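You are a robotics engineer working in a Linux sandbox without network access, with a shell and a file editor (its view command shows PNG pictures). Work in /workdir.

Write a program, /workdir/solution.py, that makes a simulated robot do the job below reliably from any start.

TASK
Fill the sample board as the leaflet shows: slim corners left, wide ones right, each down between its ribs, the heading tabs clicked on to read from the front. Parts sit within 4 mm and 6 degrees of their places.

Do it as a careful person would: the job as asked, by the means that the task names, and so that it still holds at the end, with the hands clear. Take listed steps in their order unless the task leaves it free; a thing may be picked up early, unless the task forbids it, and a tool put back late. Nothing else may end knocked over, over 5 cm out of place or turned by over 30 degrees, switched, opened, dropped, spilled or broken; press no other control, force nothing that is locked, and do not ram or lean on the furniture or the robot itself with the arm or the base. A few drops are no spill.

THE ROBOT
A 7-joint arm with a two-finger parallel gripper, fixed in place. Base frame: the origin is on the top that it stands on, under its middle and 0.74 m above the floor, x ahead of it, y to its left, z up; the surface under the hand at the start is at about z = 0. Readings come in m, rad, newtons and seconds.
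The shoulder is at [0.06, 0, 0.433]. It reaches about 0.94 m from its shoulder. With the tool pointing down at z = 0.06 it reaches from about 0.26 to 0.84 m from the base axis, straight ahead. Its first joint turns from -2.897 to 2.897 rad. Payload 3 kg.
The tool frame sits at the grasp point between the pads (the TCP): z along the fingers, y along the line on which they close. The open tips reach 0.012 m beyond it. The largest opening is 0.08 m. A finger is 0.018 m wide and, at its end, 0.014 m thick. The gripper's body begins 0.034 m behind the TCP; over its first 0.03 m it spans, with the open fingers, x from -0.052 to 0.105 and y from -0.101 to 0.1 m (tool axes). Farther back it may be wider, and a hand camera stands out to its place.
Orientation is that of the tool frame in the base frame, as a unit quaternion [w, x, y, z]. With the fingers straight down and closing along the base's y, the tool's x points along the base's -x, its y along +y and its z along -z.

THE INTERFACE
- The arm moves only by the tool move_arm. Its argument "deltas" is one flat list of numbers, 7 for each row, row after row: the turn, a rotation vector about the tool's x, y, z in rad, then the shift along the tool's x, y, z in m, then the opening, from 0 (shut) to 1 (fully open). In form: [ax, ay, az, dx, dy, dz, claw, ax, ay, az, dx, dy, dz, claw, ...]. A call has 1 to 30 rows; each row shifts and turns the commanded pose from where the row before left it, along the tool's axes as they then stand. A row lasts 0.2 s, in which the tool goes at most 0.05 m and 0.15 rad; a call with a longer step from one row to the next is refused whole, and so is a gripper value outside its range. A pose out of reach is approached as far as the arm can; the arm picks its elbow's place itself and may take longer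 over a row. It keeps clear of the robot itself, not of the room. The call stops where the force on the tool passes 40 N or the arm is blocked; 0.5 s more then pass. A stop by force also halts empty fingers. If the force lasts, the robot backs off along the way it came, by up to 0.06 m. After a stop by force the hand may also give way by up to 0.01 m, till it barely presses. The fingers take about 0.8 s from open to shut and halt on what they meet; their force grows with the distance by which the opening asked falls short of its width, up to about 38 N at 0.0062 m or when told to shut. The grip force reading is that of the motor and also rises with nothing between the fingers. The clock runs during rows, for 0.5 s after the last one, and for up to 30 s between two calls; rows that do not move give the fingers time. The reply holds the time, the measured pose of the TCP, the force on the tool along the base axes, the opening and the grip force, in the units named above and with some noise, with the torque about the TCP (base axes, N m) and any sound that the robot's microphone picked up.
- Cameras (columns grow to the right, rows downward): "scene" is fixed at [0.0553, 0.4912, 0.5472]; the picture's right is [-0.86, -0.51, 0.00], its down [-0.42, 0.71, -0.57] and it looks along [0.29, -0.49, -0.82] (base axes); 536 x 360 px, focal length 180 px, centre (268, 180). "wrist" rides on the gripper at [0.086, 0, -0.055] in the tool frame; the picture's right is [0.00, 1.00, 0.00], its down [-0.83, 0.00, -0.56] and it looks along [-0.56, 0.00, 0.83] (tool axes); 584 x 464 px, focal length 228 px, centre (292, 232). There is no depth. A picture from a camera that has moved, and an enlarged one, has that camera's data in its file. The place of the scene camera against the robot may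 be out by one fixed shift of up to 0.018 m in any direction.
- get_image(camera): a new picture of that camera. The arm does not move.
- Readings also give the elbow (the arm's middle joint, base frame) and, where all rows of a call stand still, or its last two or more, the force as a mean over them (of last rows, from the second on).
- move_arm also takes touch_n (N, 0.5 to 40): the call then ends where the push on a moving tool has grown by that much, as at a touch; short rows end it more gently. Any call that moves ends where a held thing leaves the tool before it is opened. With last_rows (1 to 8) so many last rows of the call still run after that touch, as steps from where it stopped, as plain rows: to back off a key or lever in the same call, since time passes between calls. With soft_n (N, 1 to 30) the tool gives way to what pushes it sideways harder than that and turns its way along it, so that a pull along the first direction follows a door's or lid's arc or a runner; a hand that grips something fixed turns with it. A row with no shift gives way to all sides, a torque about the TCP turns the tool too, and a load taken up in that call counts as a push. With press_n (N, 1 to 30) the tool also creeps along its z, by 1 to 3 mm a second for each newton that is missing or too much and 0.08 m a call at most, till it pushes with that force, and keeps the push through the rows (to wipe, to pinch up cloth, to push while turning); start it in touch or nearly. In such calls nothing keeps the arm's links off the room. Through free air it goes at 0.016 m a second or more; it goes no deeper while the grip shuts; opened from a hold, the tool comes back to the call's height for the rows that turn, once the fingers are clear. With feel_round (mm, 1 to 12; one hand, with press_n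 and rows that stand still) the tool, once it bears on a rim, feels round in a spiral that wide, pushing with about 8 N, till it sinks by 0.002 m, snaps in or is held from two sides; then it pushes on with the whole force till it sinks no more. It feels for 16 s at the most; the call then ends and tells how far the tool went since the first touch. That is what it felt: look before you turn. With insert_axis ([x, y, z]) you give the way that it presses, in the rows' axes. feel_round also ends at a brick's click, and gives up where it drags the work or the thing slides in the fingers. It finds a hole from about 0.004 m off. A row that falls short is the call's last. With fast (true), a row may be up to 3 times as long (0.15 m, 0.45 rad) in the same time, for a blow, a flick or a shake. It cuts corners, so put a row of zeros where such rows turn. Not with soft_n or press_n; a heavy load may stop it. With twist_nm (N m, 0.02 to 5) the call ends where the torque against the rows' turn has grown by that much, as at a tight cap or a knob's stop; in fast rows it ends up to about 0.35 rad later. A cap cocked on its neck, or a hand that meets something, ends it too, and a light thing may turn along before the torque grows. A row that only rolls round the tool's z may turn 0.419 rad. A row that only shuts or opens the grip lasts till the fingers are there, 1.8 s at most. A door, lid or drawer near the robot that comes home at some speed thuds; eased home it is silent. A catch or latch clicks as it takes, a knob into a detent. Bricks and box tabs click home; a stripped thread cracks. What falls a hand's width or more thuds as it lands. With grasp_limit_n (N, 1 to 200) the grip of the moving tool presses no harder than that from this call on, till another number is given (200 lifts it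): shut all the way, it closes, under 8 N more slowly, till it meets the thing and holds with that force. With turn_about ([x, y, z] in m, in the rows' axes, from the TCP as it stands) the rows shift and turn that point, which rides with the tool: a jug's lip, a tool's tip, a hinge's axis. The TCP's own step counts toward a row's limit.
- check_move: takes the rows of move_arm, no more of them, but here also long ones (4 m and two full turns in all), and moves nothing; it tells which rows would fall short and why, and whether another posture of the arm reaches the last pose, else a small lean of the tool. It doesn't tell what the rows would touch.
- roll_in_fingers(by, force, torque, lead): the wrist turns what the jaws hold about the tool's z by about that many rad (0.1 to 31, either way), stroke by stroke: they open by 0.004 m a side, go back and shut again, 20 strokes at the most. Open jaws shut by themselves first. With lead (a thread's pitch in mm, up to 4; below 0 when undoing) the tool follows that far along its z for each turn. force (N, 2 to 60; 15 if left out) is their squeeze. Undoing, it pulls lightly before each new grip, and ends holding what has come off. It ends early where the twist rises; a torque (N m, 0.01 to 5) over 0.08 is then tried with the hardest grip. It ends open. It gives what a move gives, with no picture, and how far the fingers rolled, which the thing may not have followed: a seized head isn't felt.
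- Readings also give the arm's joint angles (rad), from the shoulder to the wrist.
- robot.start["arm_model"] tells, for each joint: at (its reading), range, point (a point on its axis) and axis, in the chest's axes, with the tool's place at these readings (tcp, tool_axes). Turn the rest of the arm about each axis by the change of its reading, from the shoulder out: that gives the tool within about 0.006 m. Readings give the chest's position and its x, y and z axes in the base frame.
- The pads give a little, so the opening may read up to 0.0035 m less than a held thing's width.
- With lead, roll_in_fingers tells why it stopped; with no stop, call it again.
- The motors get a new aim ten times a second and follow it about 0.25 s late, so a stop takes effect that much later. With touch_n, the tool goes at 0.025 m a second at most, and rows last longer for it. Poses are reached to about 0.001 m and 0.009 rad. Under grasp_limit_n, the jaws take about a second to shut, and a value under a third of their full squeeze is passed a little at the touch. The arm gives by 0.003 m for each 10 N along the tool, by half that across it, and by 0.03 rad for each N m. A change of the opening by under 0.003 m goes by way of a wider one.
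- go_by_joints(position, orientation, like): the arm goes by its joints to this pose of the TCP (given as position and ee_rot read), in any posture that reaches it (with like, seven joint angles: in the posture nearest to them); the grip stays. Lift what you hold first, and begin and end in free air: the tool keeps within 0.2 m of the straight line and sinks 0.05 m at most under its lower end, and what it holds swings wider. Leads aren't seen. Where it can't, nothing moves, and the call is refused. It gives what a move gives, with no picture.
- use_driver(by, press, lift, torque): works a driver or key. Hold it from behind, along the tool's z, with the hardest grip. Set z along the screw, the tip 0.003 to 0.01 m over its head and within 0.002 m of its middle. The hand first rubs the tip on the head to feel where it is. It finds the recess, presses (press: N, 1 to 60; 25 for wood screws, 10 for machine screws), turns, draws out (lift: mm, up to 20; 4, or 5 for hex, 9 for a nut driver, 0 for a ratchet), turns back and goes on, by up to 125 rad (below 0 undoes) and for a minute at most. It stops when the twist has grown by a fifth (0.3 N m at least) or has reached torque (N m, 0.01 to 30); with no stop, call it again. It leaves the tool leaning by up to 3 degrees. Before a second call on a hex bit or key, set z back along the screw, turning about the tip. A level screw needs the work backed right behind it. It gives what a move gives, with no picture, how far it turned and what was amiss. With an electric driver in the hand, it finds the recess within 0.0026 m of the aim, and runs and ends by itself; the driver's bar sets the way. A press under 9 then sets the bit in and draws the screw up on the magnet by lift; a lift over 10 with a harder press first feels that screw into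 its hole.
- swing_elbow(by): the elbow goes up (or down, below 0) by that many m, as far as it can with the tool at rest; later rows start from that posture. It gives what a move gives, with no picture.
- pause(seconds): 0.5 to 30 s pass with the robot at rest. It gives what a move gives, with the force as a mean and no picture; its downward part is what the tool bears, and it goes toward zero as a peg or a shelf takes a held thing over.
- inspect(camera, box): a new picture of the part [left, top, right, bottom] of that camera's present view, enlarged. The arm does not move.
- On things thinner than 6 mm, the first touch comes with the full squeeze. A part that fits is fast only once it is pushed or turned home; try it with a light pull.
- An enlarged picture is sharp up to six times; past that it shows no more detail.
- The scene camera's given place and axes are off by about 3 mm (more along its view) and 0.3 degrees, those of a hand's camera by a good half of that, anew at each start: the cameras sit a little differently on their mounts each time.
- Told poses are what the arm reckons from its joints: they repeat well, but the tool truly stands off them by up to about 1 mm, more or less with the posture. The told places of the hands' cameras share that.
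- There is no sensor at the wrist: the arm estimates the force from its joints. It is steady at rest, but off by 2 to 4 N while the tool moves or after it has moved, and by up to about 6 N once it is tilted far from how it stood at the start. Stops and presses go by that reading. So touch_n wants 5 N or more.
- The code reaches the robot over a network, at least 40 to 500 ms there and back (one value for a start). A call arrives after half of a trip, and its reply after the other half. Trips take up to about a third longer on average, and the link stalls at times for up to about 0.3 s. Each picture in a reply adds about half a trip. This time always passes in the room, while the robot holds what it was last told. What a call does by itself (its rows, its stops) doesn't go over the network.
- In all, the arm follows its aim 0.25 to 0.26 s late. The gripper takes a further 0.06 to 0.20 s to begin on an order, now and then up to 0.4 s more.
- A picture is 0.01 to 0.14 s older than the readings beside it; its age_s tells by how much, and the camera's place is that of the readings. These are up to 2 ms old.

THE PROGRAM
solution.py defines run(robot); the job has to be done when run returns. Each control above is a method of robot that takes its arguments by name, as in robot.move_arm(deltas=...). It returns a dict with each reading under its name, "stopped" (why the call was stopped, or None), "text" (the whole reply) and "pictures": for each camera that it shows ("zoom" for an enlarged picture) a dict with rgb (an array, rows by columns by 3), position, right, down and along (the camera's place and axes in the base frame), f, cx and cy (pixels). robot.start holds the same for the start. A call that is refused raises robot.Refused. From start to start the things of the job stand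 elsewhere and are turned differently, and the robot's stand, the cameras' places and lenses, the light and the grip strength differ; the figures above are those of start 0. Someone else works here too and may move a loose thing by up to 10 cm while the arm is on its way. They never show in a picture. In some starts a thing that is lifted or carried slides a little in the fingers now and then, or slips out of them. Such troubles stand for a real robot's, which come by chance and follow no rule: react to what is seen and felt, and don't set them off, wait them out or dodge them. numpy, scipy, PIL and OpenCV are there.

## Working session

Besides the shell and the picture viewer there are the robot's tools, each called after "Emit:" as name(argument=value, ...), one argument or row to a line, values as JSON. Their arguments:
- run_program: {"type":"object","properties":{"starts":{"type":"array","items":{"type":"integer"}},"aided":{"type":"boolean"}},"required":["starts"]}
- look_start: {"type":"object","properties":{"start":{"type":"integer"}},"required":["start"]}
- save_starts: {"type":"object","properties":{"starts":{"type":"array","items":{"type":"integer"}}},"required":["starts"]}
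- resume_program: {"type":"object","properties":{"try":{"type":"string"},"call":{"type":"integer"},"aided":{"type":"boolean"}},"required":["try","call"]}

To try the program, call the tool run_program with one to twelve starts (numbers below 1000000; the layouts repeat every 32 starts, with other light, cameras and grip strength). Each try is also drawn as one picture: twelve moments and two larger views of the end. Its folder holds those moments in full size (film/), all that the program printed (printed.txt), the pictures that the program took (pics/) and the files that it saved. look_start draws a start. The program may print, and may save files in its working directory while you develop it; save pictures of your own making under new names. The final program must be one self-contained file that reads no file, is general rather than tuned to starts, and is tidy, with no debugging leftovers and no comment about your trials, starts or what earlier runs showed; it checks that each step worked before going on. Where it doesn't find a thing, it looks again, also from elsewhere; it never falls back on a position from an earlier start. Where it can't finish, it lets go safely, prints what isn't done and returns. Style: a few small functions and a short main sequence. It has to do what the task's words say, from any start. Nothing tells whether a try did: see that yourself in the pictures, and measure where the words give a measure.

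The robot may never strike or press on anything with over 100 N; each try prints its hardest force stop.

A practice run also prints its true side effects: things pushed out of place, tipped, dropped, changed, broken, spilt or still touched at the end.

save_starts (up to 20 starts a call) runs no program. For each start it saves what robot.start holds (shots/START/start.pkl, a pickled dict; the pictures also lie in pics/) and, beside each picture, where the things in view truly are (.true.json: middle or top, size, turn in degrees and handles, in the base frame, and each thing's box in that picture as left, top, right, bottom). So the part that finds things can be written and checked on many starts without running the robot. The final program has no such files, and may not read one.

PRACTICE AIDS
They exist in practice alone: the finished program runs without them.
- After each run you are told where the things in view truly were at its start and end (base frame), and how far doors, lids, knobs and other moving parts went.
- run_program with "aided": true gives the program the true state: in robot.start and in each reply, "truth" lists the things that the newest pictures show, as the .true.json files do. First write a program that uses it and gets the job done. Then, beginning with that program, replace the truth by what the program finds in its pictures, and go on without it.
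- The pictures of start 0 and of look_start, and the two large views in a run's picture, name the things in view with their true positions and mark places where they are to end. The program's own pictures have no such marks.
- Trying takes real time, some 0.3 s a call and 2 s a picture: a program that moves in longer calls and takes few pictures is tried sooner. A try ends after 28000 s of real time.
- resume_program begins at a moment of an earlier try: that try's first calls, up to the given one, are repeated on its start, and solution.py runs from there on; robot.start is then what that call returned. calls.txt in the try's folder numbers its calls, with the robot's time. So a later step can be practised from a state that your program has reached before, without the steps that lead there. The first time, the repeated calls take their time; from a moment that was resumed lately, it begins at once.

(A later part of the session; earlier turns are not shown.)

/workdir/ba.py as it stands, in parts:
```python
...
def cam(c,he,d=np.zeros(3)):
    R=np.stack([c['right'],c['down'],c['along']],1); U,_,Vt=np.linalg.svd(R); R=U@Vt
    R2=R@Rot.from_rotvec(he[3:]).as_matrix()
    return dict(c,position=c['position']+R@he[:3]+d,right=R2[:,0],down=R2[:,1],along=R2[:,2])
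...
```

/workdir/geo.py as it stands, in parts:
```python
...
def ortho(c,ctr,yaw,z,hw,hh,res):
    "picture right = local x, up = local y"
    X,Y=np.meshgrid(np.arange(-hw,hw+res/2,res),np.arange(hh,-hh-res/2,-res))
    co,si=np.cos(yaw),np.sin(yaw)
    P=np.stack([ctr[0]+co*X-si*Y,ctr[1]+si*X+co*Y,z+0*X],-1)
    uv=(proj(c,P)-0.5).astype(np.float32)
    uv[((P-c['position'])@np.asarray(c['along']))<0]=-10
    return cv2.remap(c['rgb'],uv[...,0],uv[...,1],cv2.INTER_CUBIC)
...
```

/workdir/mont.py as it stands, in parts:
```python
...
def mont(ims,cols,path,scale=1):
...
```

View /workdir/v/a.png

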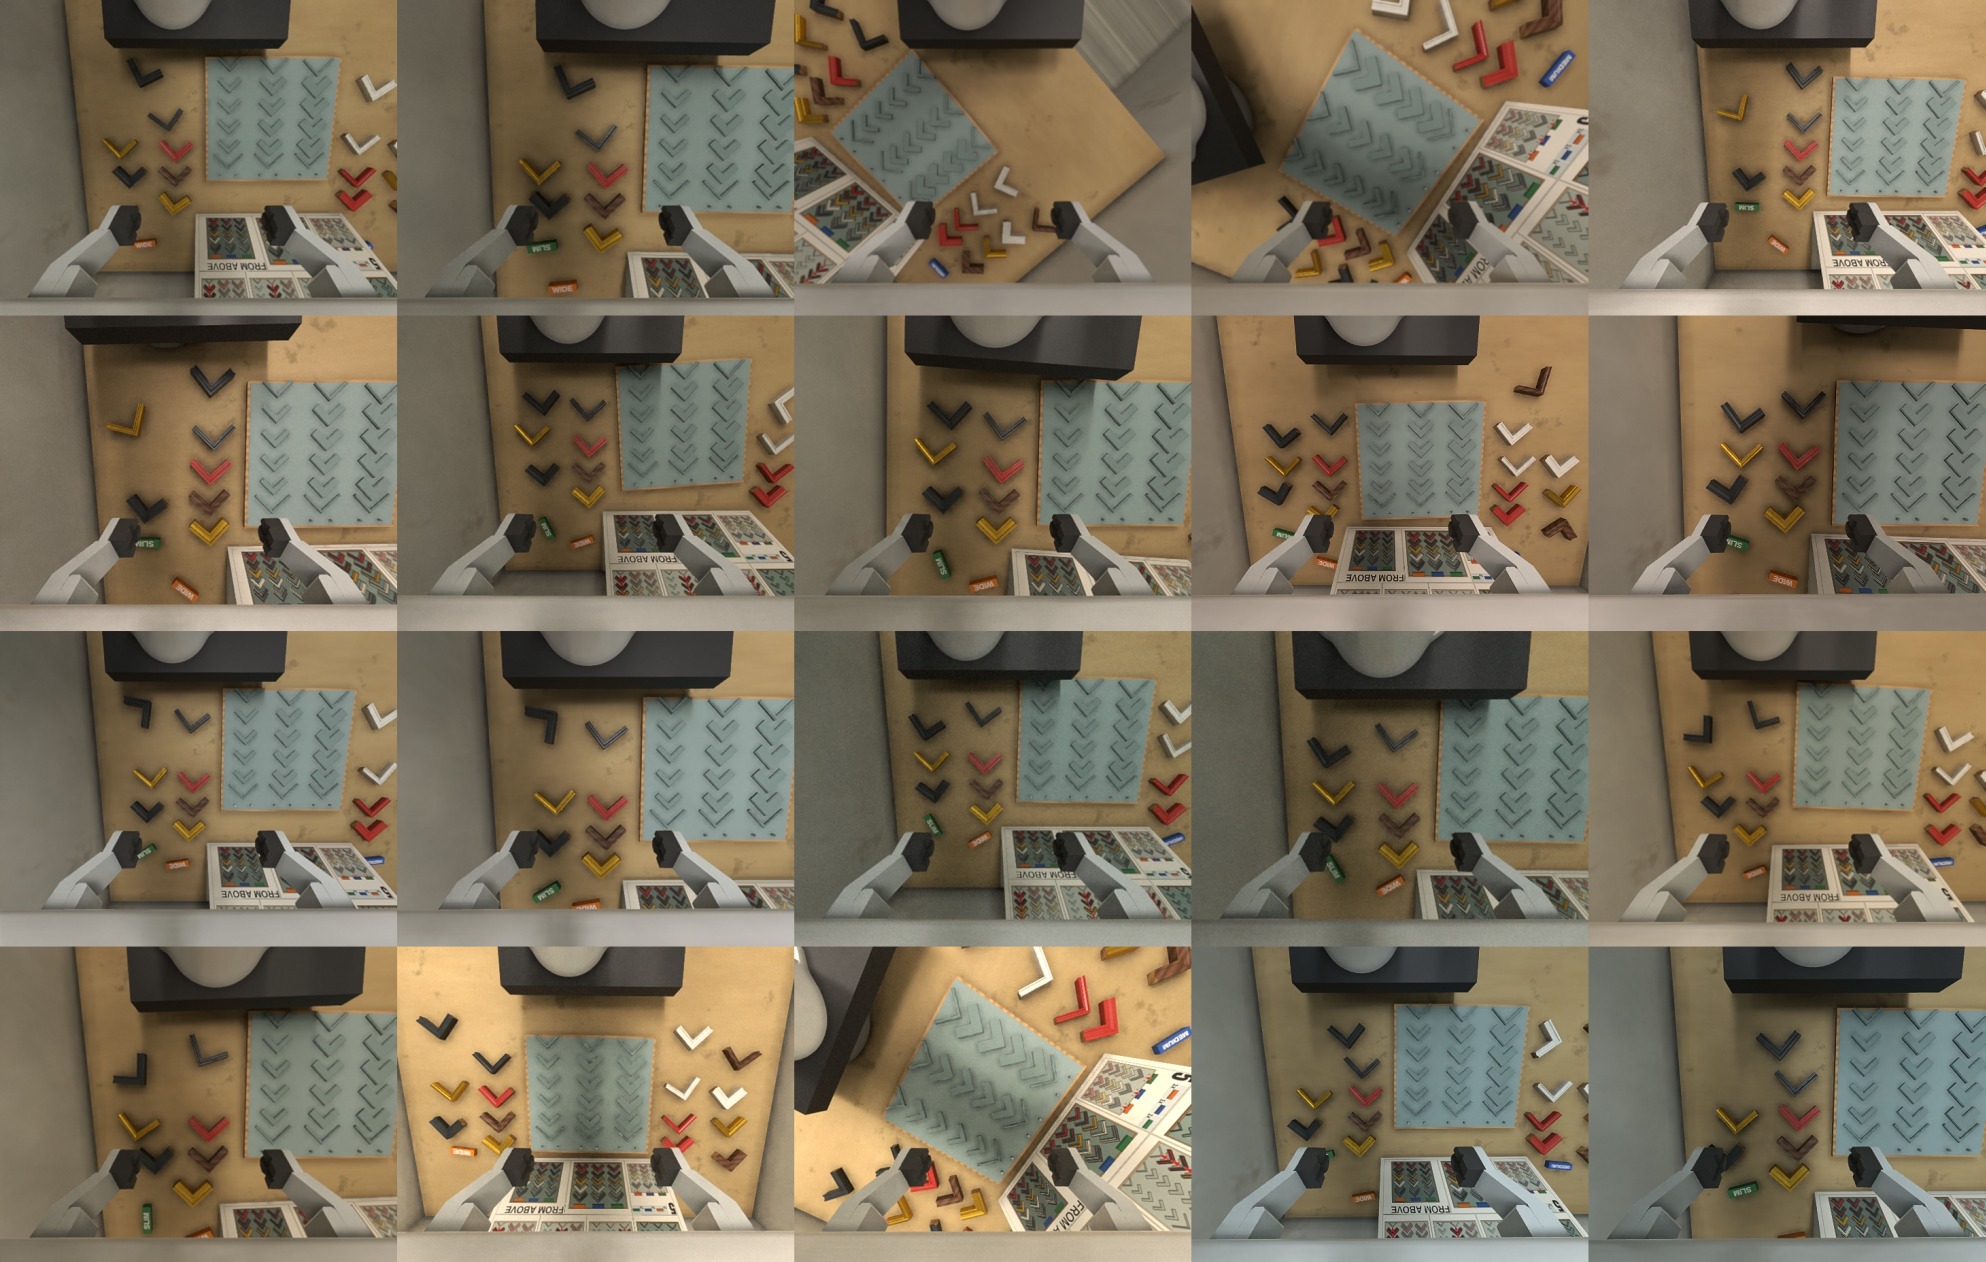

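```bash
cd /workdir; ls; cat geo.py lib.py mont.py ba.py
```

```text
ba.npy
ba.py
geo.py
lib.py
m.py
mont.py
pics
runs
shots
solution.py
start0
t.py
v
import numpy as np, cv2, pickle
from mont import mont
def proj(c,P):
    d=np.asarray(P,float)-np.asarray(c['position']); z=d@np.asarray(c['along'])
    return np.stack([c['cx']+c['f']*(d@np.asarray(c['right']))/z,c['cy']+c['f']*(d@np.asarray(c['down']))/z],-1)
def ray(c,u,v):
    return np.asarray(c['along'])+np.multiply.outer((np.asarray(u)-c['cx'])/c['f'],c['right'])+np.multiply.outer((np.asarray(v)-c['cy'])/c['f'],c['down'])
def hit(c,u,v,z):
    r=ray(c,u,v); return np.asarray(c['position'])+r*((z-c['position'][2])/r[...,2])[...,None]
def ortho(c,ctr,yaw,z,hw,hh,res):
    "picture right = local x, up = local y"
    X,Y=np.meshgrid(np.arange(-hw,hw+res/2,res),np.arange(hh,-hh-res/2,-res))
    co,si=np.cos(yaw),np.sin(yaw)
    P=np.stack([ctr[0]+co*X-si*Y,ctr[1]+si*X+co*Y,z+0*X],-1)
    uv=(proj(c,P)-0.5).astype(np.float32)
    uv[((P-c['position'])@np.asarray(c['along']))<0]=-10
    return cv2.remap(c['rgb'],uv[...,0],uv[...,1],cv2.INTER_CUBIC)
def tri(obs):
    A=np.zeros((3,3));b=np.zeros(3)
    for c,u,v in obs:
        r=ray(c,u,v); r/=np.linalg.norm(r); M=np.eye(3)-np.outer(r,r); A+=M; b+=M@c['position']
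    P=np.linalg.solve(A,b)
    return P,[np.round(proj(c,P)-[u,v],1) for c,u,v in obs]
import numpy as np, cv2, pickle
from scipy.spatial.transform import Rotation as Rot
def quat_R(q): return Rot.from_quat([q[1],q[2],q[3],q[0]]).as_matrix()
def tool(yaw=0., pitch=0.):
    return Rot.from_euler('z',yaw).as_matrix()@np.diag([-1.,1,-1])@Rot.from_euler('y',pitch).as_matrix()
class Arm:
    def __init__(s,robot):
        s.r=robot; s.last=robot.start; s.p=np.array(s.last['position']); s.R=quat_R(s.last['ee_rot']); s.claw=1.
    def go(s,p,R=None,claw=None,step=0.045,**kw):
        p=np.array(p,float); R=s.R if R is None else R
        if claw is not None: s.claw=claw
        rv=Rot.from_matrix(s.R.T@R).as_rotvec()
        n=int(max(1,np.ceil(np.linalg.norm(p-s.p)/step),np.ceil(np.linalg.norm(rv)/0.14)))
        rows=[];Rk=s.R
        for k in range(n):
            rows+=list(rv/n)+list(Rk.T@(p-s.p)/n)+[s.claw]
            Rk=Rk@Rot.from_rotvec(rv/n).as_matrix()
        s.last=s.r.move_arm(deltas=[float(x) for x in rows],**kw)
        s.p,s.R=p,R
        return s.last
import sys,pickle,cv2,numpy as np
def mont(ims,cols,path,scale=1):
    ims=list(ims)
    h=max(i.shape[0] for i in ims); w=max(i.shape[1] for i in ims)
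    ims=[np.pad(i,((0,h-i.shape[0]),(0,w-i.shape[1]),(0,0))) for i in ims]
    while len(ims)%cols: ims.append(np.zeros_like(ims[0]))
    M=np.vstack([np.hstack(ims[r:r+cols]) for r in range(0,len(ims),cols)])
    if scale!=1: M=cv2.resize(M,None,fx=scale,fy=scale,interpolation=cv2.INTER_AREA if scale<1 else cv2.INTER_CUBIC)
    cv2.imwrite(path,np.ascontiguousarray(M[...,::-1]))
from geo import *
from lib import *
from scipy.optimize import least_squares
from scipy.ndimage import map_coordinates
import sys
V=pickle.load(open('runs/009_start0/views.pkl','rb'))
names=[f'b{i}' for i in range(16)]
def cam(c,he,d=np.zeros(3)):
    R=np.stack([c['right'],c['down'],c['along']],1); U,_,Vt=np.linalg.svd(R); R=U@Vt
    R2=R@Rot.from_rotvec(he[3:]).as_matrix()
    return dict(c,position=c['position']+R@he[:3]+d,right=R2[:,0],down=R2[:,1],along=R2[:,2])
def b2w(b,P):
    R=Rot.from_euler('z',b[2]).as_matrix(); return np.asarray(P)@R.T+[b[0],b[1],0]
def outline(W,H,z,n=60):
    t=np.linspace(-.47,.47,n); o=np.ones(n)
    P=np.concatenate([np.stack([t*W,H/2*o],1),np.stack([t*W,-H/2*o],1),np.stack([W/2*o,t*H],1),np.stack([-W/2*o,t*H],1)])
    N=np.repeat([[0,1,0],[0,-1,0],[1,0,0],[-1,0,0.]],n,0)
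    return np.c_[P,z+0*P[:,0]],N
x=np.r_[np.zeros(6),.349,.235,np.radians(-86),.320,.301,.014]
def measure(x,R):
    obs=[]
    for k in names:
        c=cam(V[k],x[:6]); P,N=outline(*x[9:12]); T=np.cross(N,[0,0,1])
        ok=(b2w(x[6:9],P)-c['position'])@c['along']>.03
        p=proj(c,b2w(x[6:9],P)); t=proj(c,b2w(x[6:9],P+T*1e-4))-p; t/=np.linalg.norm(t,axis=1)[:,None]; n=t[:,::-1]*[1,-1]
        n*=np.sign(((proj(c,b2w(x[6:9],P+N*1e-4))-p)*n).sum(1))[:,None]
        ok&=(p[:,0]>8)&(p[:,0]<576)&(p[:,1]>8)&(p[:,1]<395)
        im=V[k]['rgb'].astype(float); f=(im[...,0]-im[...,2])/(im[...,0]+im[...,2]+10)
        s=np.arange(-R,R+.01,.25); q=p[:,None]+s[None,:,None]*n[:,None]
        pr=map_coordinates(f,[q[...,1]-.5,q[...,0]-.5],order=1)
        I=[];Q=[]
        for i in np.where(ok)[0]:
            j=np.argmax(pr[i]>.14)
            if j>4 and j<len(s)-8 and pr[i,:j-4].mean()<0 and pr[i,j:j+8].max()>.25:
                ss=s[j-1]+.25*(.14-pr[i,j-1])/(pr[i,j]-pr[i,j-1]); I.append(i); Q.append(p[i]+ss*n[i])
        obs.append((k,np.array(I,int),np.array(Q).reshape(-1,2),n[I]))
    return obs
def res(x,obs):
    r=[]
    for j,(k,I,Q,n) in enumerate(obs):
        d=x[12+3*j:15+3*j] if len(x)>12 else np.zeros(3)
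        P,_=outline(*x[9:12]); r.append(((proj(cam(V[k],x[:6],d),b2w(x[6:9],P[I]))-Q)*n).sum(1))
    if len(x)>12: r.append(x[12:]/.001)
    return np.concatenate(r)
if __name__=='__main__':
  for R in (10,6,5):
    obs=measure(x,R); x=least_squares(res,x,args=(obs,),loss='soft_l1',f_scale=.3,x_scale=1e-3).x
    print(np.round(x*1000,2),np.degrees(x[8]),np.median(abs(res(x,obs))))
  y=least_squares(res,np.r_[x,np.zeros(48)],args=(obs,),loss='soft_l1',f_scale=.3,x_scale=1e-3).x
  print(np.round(y[:12]*1000,2),np.median(abs(res(y,obs))))
  for j,o in enumerate(obs): print(o[0],len(o[1]),np.round(y[12+3*j:15+3*j]*1000,2))
  np.save('ba.npy',y)
```

View /workdir/start0/pics/000_scene.png

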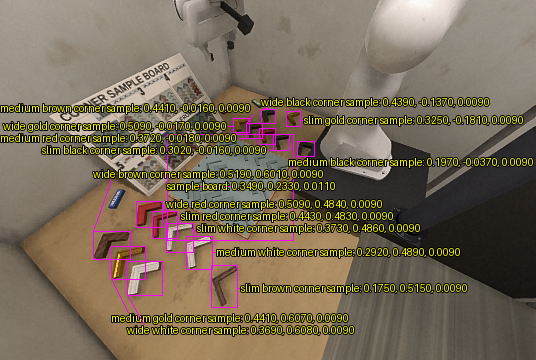

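View /workdir/start0/pics/000_wrist.png

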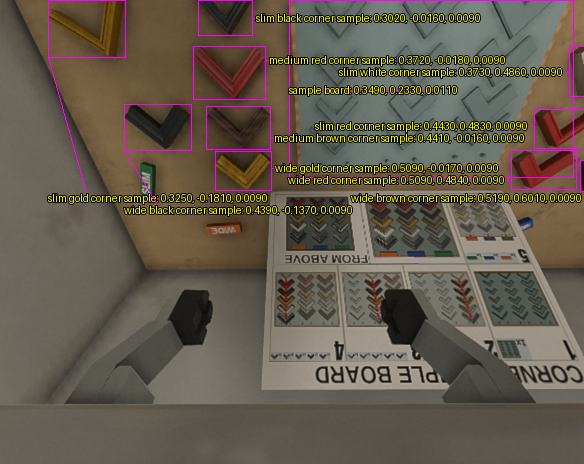

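```bash
cd /workdir; cat > t.py <<'E'
import json,glob,numpy as np
for s in range(32):
    T={}
    for f in glob.glob(f'shots/{s}/pics/*.true.json')+glob.glob(f'shots/{s}/*.true.json'):
        d=json.load(open(f))
        if s==0 and not T: print(str(d)[:500])
        for t in (d if isinstance(d,list) else d.get('things',[])): T[t['name']]=t
    b=T.get('sample board')
    if not b: print(s,'none'); continue
    c=np.array(b.get('middle',b.get('top'))[:2]); a=np.radians(b['turn_deg'] if 'turn_deg' in b else b['turn'])
    R=np.array([[np.cos(a),-np.sin(a)],[np.sin(a),np.cos(a)]])
    print(s,np.round(np.degrees(a)),[tuple(np.round(c+R@[x,-.0894],3).tolist()) for x in(-.108,0,.108)])
E
python t.py; ls v
```

```text
{'time_s': 0.0, 'things': [{'name': 'sample board', 'centre': [0.349, 0.233, 0.011], 'size': [0.336, 0.317, 0.022], 'yaw': -87.0, 'tilt': 0, 'foot_top_z': [0.0, 0.022], 'box': [289, 0, 573, 177]}, {'name': 'slim black corner sample', 'centre': [0.302, -0.016, 0.009], 'size': [0.093, 0.055, 0.017], 'yaw': -89.0, 'tilt': 0, 'foot_top_z': [0.0, 0.017], 'box': [198, 0, 252, 35]}, {'name': 'slim white corner sample', 'centre': [0.373, 0.486, 0.009], 'size': [0.093, 0.055, 0.017], 'yaw': -92.0, 'tilt'
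a.png
b.png
m0.png
m1.pngTraceback (most recent call last):
  File "/workdir/t.py", line 10, in <module>
    c=np.array(b.get('middle',b.get('top'))[:2]); a=np.radians(b['turn_deg'] if 'turn_deg' in b else b['turn'])
               ~~~~~~~~~~~~~~~~~~~~~~~~~~~~^^^^
TypeError: 'NoneType' object is not subscriptable
```

```bash
cd /workdir; sed -i "s/b.get('middle',b.get('top'))/b['centre']/; s/b\['turn_deg'\] if 'turn_deg' in b else b\['turn'\]/b['yaw']/; s/if s==0 and not T: print(str(d)\[:500\])/pass/" t.py; python t.py
cat > t2.py <<'E'
from geo import *
from ba import cam
V=pickle.load(open('runs/009_start0/views.pkl','rb'))
print(list(V))
x=np.load('ba.npy'); print(x[:12])
ims=[]
for k in V:
    if k.startswith('b'):
        c=cam(V[k],x[:6]); print(k,np.round(c['position'],3),np.round(c['along'],2))
E
python t2.py
```

```text
0 -87.0 [(0.254, 0.336), (0.26, 0.228), (0.265, 0.12)]
1 -89.0 [(0.202, 0.34), (0.204, 0.232), (0.205, 0.124)]
2 -93.0 [(0.279, 0.399), (0.274, 0.291), (0.268, 0.183)]
3 -139.0 [(0.37, -0.025), (0.288, -0.096), (0.207, -0.166)]
4 -90.0 [(0.219, 0.34), (0.219, 0.232), (0.219, 0.124)]
5 -91.0 [(0.279, 0.037), (0.278, -0.071), (0.276, -0.179)]
6 -91.0 [(0.244, 0.247), (0.243, 0.139), (0.241, 0.031)]
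7 -91.0 [(0.256, 0.441), (0.255, 0.333), (0.253, 0.225)]
8 -91.0 [(0.266, 0.406), (0.265, 0.298), (0.263, 0.19)]
9 -89.0 [(0.211, 0.355), (0.213, 0.247), (0.214, 0.139)]
10 -86.0 [(0.175, 0.382), (0.183, 0.274), (0.19, 0.166)]
11 -95.0 [(0.254, 0.255), (0.245, 0.148), (0.236, 0.04)]
12 -86.0 [(0.259, 0.137), (0.267, 0.029), (0.274, -0.079)]
13 -91.0 [(0.215, 0.352), (0.214, 0.244), (0.212, 0.136)]
14 -90.0 [(0.274, 0.041), (0.274, -0.067), (0.274, -0.175)]
15 -92.0 [(0.274, 0.347), (0.271, 0.239), (0.267, 0.131)]
16 -90.0 [(0.268, 0.353), (0.268, 0.245), (0.268, 0.137)]
17 -90.0 [(0.213, 0.339), (0.213, 0.231), (0.213, 0.123)]
18 -88.0 [(0.268, 0.237), (0.272, 0.129), (0.275, 0.021)]
19 -87.0 [(0.214, 0.341), (0.22, 0.233), (0.225, 0.125)]
20 -89.0 [(0.233, 0.243), (0.235, 0.135), (0.236, 0.027)]
21 -95.0 [(0.228, 0.403), (0.219, 0.296), (0.21, 0.188)]
22 -95.0 [(0.207, 0.398), (0.198, 0.291), (0.189, 0.183)]
23 -88.0 [(0.205, 0.346), (0.209, 0.238), (0.212, 0.13)]
24 -90.0 [(0.203, 0.387), (0.203, 0.279), (0.203, 0.171)]
25 -93.0 [(0.272, 0.246), (0.267, 0.138), (0.261, 0.03)]
26 -87.0 [(0.261, 0.342), (0.267, 0.234), (0.272, 0.126)]
27 -90.0 [(0.181, 0.391), (0.181, 0.283), (0.181, 0.175)]
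28 -95.0 [(0.274, 0.049), (0.265, -0.058), (0.256, -0.166)]
29 -89.0 [(0.238, 0.231), (0.24, 0.123), (0.241, 0.015)]
30 -92.0 [(0.202, 0.349), (0.199, 0.241), (0.195, 0.133)]
31 -91.0 [(0.281, 0.146), (0.28, 0.038), (0.278, -0.07)]
['b0', 'b0_0', 'b0_1', 'b0_2', 'b1', 'b2', 'b3', 'b3_0', 'b3_1', 'b3_2', 'b4', 'b5', 'b5_0', 'b5_1', 'b5_2', 'b6', 'b7', 'b8', 'b9', 'b9_0', 'b9_1', 'b10', 'b10_0', 'b10_1', 'b10_2', 'b11', 'b11_1', 'b11_2', 'b12', 'b12_0', 'b12_1', 'b12_2', 'b13', 'b14', 'b15', 'eL', 'eL_0', 'eL_1', 'eL_2', 'eL_4', 'eL_5', 'eL_6', 'eL2', 'eL2_0', 'eR', 'eR_0', 'eR_1', 'eR_2', 'eR_3', 'eR_4']
[-1.66407018e-03  2.49754551e-03 -3.22266833e-03  1.17224360e-03
 -2.30627242e-03  5.22884512e-03  3.48726630e-01  2.33658678e-01
 -1.51276474e+00  3.24055185e-01  3.05055660e-01  1.39300516e-02]
b0 [0.373 0.232 0.392] [ 0.09 -0.   -1.  ]
b0_0 [0.373 0.232 0.392] [ 0.09 -0.   -1.  ]
b0_1 [0.373 0.232 0.392] [ 0.09 -0.   -1.  ]
b0_2 [0.373 0.232 0.392] [ 0.09 -0.   -1.  ]
b1 [0.355 0.188 0.281] [ 0.21  0.2  -0.96]
b2 [0.353 0.278 0.281] [ 0.2  -0.21 -0.96]
b3 [0.352 0.204 0.342] [ 0.    0.09 -1.  ]
b3_0 [0.352 0.204 0.342] [ 0.    0.09 -1.  ]
b3_1 [0.352 0.204 0.342] [ 0.    0.09 -1.  ]
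b3_2 [0.352 0.204 0.342] [ 0.    0.09 -1.  ]
b4 [0.371 0.225 0.337] [-0.14  0.13 -0.98]
b5 [0.394 0.283 0.331] [-0.29  0.   -0.96]
b5_0 [0.394 0.283 0.331] [-0.29  0.   -0.96]
b5_1 [0.394 0.283 0.331] [-0.29  0.   -0.96]
b5_2 [0.394 0.283 0.331] [-0.29  0.   -0.96]
b6 [0.351 0.166 0.308] [ 0.    0.56 -0.83]
b7 [0.274 0.229 0.308] [ 0.56 -0.   -0.83]
b8 [0.334 0.29  0.331] [ 0.11 -0.27 -0.96]
b9 [0.378 0.129 0.174] [ 0.38 -0.   -0.92]
b9_0 [0.378 0.129 0.174] [ 0.38 -0.   -0.92]
b9_1 [0.378 0.129 0.174] [ 0.38 -0.   -0.92]
b10 [0.378 0.239 0.174] [ 0.38 -0.   -0.92]
b10_0 [0.378 0.239 0.174] [ 0.38 -0.   -0.92]
b10_1 [0.378 0.239 0.174] [ 0.38 -0.   -0.92]
b10_2 [0.378 0.239 0.174] [ 0.38 -0.   -0.92]
b11 [0.378 0.349 0.174] [ 0.38 -0.   -0.92]
b11_1 [0.378 0.349 0.174] [ 0.38 -0.   -0.92]
b11_2 [0.378 0.349 0.174] [ 0.38 -0.   -0.92]
b12 [0.385 0.239 0.119] [ 0.56 -0.   -0.83]
b12_0 [0.385 0.239 0.119] [ 0.56 -0.   -0.83]
b12_1 [0.385 0.239 0.119] [ 0.56 -0.   -0.83]
b12_2 [0.385 0.239 0.119] [ 0.56 -0.   -0.83]
b13 [0.306 0.194 0.151] [ 0.21  0.21 -0.96]
b14 [0.268 0.107 0.172] [ 0.07  0.07 -1.  ]
b15 [0.233 0.385 0.151] [ 0.2  -0.2  -0.96]
```

```bash
cd /workdir; cat > t2.py <<'E'
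from geo import *
from ba import cam
V=pickle.load(open('runs/009_start0/views.pkl','rb'))
x=np.load('ba.npy')
ims=[]
a=x[8]; R=np.array([[np.cos(a),-np.sin(a)],[np.sin(a),np.cos(a)]])
for k in ('b14','b13'):
    c=cam(V[k],x[:6])
    ctr=x[6:8]+R@([.108,-.09] if k=='b14' else [0,-.09])
    o=ortho(c,ctr,a,.019,.07,.075,.0002)
    o=np.clip((o.astype(float)-o.mean())*2.5+128,0,255).astype(np.uint8).copy()
    for t in range(-70,71,10):
        cv2.putText(o,str(t),(int(350+t*5)-8,12),0,.35,(255,0,0))
        cv2.line(o,(int(350+t*5),14),(int(350+t*5),22),(255,0,0))
        cv2.putText(o,str(t-90),(0,int(375-t*5)+4),0,.35,(255,0,0))
        cv2.line(o,(30,int(375-t*5)),(38,int(375-t*5)),(255,0,0))
    ims.append(o)
mont(ims,2,'v/a.png')
mont([V[k]['rgb'] for k in ('b12_0','b12_1','b10_0','b10_1')],2,'v/b.png')
E
python t2.py
```

```text
(no output)
```

View /workdir/v/a.png

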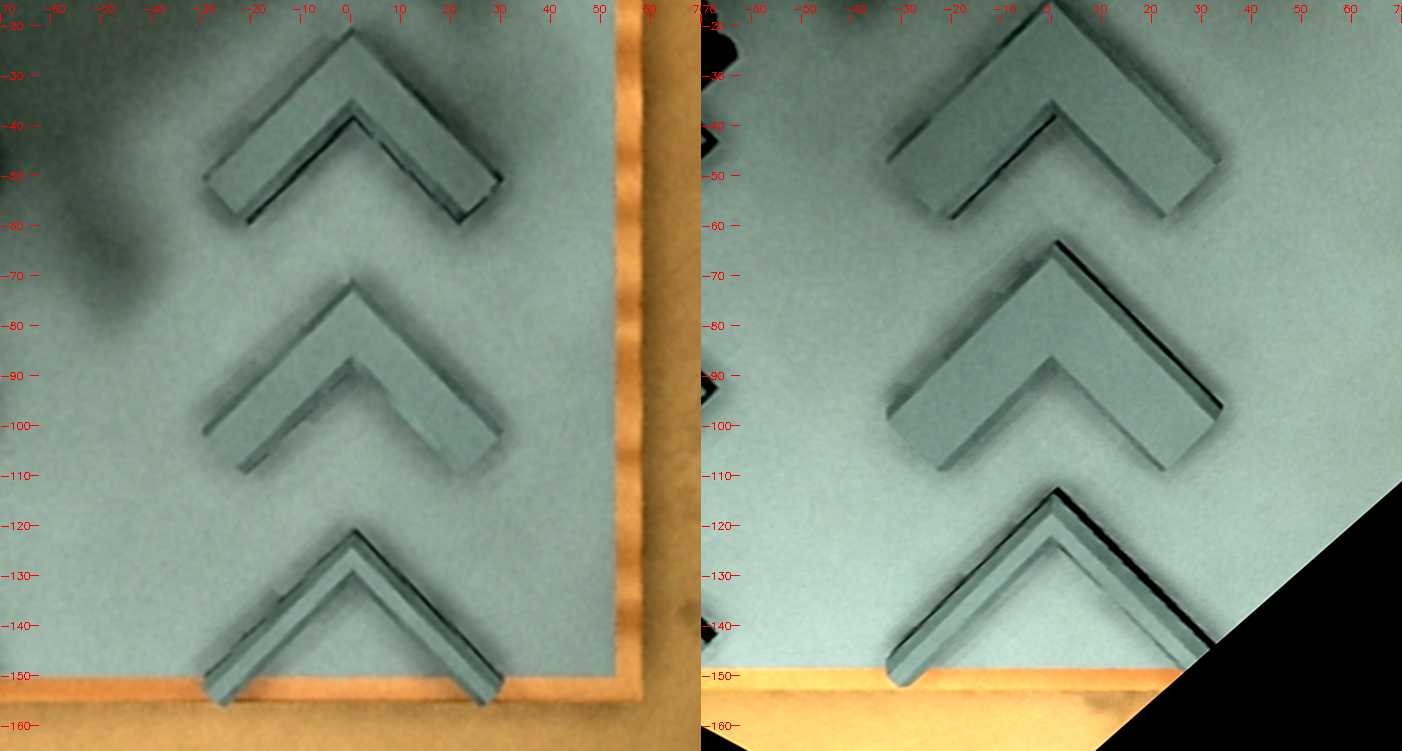

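View /workdir/v/b.png

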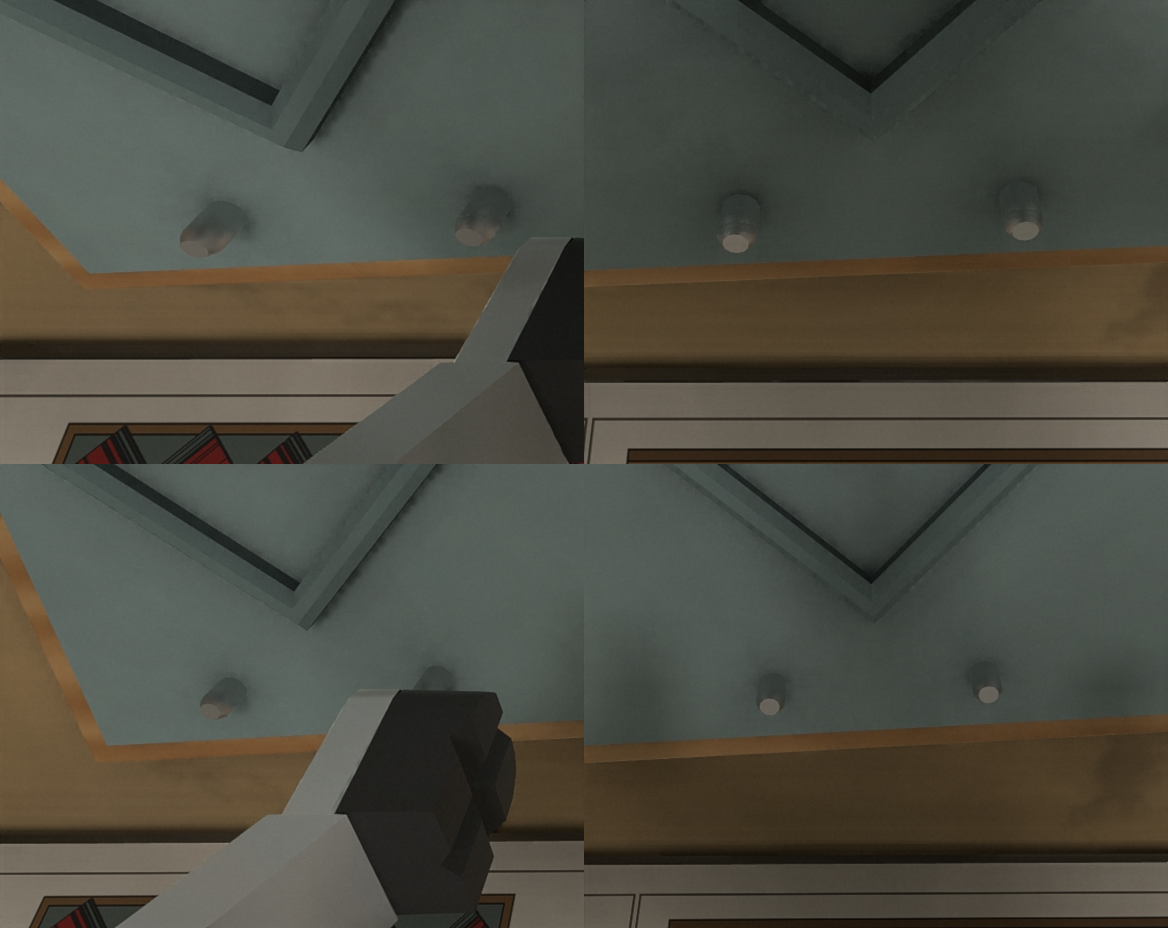

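```bash
cd /workdir; cat > t2.py <<'E'
from geo import *
ims=[]
for s in (1,7,10,17,27,30):
    D=pickle.load(open(f'runs/010_start{s}/views.pkl','rb'))
    if s==1:
        for i,c in enumerate(D['views']): print(i,np.round(c['p'],3),np.round(c['position'],3),np.round(c['along'],2),np.round(c['j'],2))
        mont([c['rgb'] for c in D['views']][1:],3,'v/a.png')
    ims.append(D['views'][0]['rgb'])
E
python t2.py; cat solution.py
```

```text
0 [0.38 0.05 0.34] [0.327 0.05  0.427] [ 0.15  0.01 -0.99] [ 0.74 -0.34 -0.61  2.58 -0.1   1.29  0.25]
1 [0.343 0.235 0.3  ] [0.29  0.236 0.386] [ 0.15 -0.   -0.99] [ 0.96 -0.12 -0.37  2.53  0.22  1.11  0.45]
2 [0.323 0.234 0.26 ] [0.291 0.282 0.344] [ 0.11 -0.16 -0.98] [ 0.96 -0.24 -0.35  2.85  0.59  0.59  1.1 ]
3 [0.293 0.234 0.26 ] [0.284 0.178 0.344] [ 0.03  0.19 -0.98] [ 1.15 -0.15 -0.28  2.7  -0.3   0.96 -0.32]
4 [0.273 0.234 0.26 ] [0.325 0.212 0.344] [-0.18  0.08 -0.98] [ 1.18 -0.37 -0.28  2.96 -0.91  0.64 -1.04]
5 [0.344 0.235 0.28 ] [0.326 0.173 0.358] [ 0.07  0.28 -0.96] [ 1.06 -0.15 -0.32  2.63 -0.26  0.93 -0.38]
6 [0.268 0.504 0.259] [0.21  0.504 0.343] [ 0.2   0.   -0.98] [ 1.27  0.34 -0.19  2.07  0.49  1.    0.74]
7 [0.468 0.507 0.28 ] [0.402 0.507 0.358] [ 0.29  0.   -0.96] [ 1.07  0.61 -0.28  1.58  0.4   1.23  0.61]
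8 [ 0.479 -0.031  0.281] [ 0.414 -0.032  0.359] [ 0.29  0.   -0.96] [ 0.61  0.02 -0.68  2.43 -0.02  0.99 -0.08]
9 [ 0.348 -0.034  0.261] [ 0.299 -0.035  0.35 ] [ 0.1  0.  -1. ] [ 0.64 -0.22 -0.75  2.72 -0.22  1.1   0.06]
import numpy as np, cv2, pickle
from scipy.spatial.transform import Rotation as Rot
def quat_R(q): return Rot.from_quat([q[1],q[2],q[3],q[0]]).as_matrix()
def tool(yaw=0., pitch=0.):
    return Rot.from_euler('z',yaw).as_matrix()@np.diag([-1.,1,-1])@Rot.from_euler('y',pitch).as_matrix()
class Arm:
    def __init__(s,robot):
        s.r=robot; s.last=robot.start; s.p=np.array(s.last['position']); s.R=quat_R(s.last['ee_rot']); s.claw=1.
    def go(s,p,R=None,claw=None,step=0.045,**kw):
        p=np.array(p,float); R=s.R if R is None else R
        if claw is not None: s.claw=claw
        rv=Rot.from_matrix(s.R.T@R).as_rotvec()
        n=int(max(1,np.ceil(np.linalg.norm(p-s.p)/step),np.ceil(np.linalg.norm(rv)/0.14)))
        rows=[];Rk=s.R
        for k in range(n):
            rows+=list(rv/n)+list(Rk.T@(p-s.p)/n)+[s.claw]
            Rk=Rk@Rot.from_rotvec(rv/n).as_matrix()
        s.last=s.r.move_arm(deltas=[float(x) for x in rows],**kw)
        s.p,s.R=p,R
        return s.last
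def run(robot):
    a=Arm(robot); out={'start':robot.start,'views':[]}
    b=[t for t in robot.start['truth'] if t['name']=='sample board'][0]
    yaw=np.radians(b['yaw']+90); Rb=Rot.from_euler('z',yaw-np.pi/2).as_matrix(); c=np.array(b['centre'])*[1,1,0]
    def snap(p,R):
        r=a.go(p,R); pic=robot.get_image(camera='wrist')
        out['views'].append(dict(pic['pictures']['wrist'],p=r['position'],q=r['ee_rot'],j=r['joint angles'],truth=pic.get('truth')))
        print(np.round(np.array(r['position'])-p,4),r['stopped'],r['joint angles'],r['elbow'])
    a.go([a.p[0],a.p[1],0.34])
    snap(np.array([0.38,0.05,0.34]),tool(0,0.45))
    for x,y,z,t,pt in ((0,.05,.30,0,.45),(0,.03,.26,-1.0,.4),(0,0,.26,1.4,.4),(0,-.02,.26,2.7,.4),(0,.05,.28,1.3,.3),(-.27,-.02,.26,0,.4),(-.27,.18,.28,0,.3),(.27,.18,.28,0,.3),(.27,.05,.26,0,.5)):
        snap(c+Rb@[x,y,z],tool(yaw+t,pt))
    pickle.dump(out,open('views.pkl','wb'))
```

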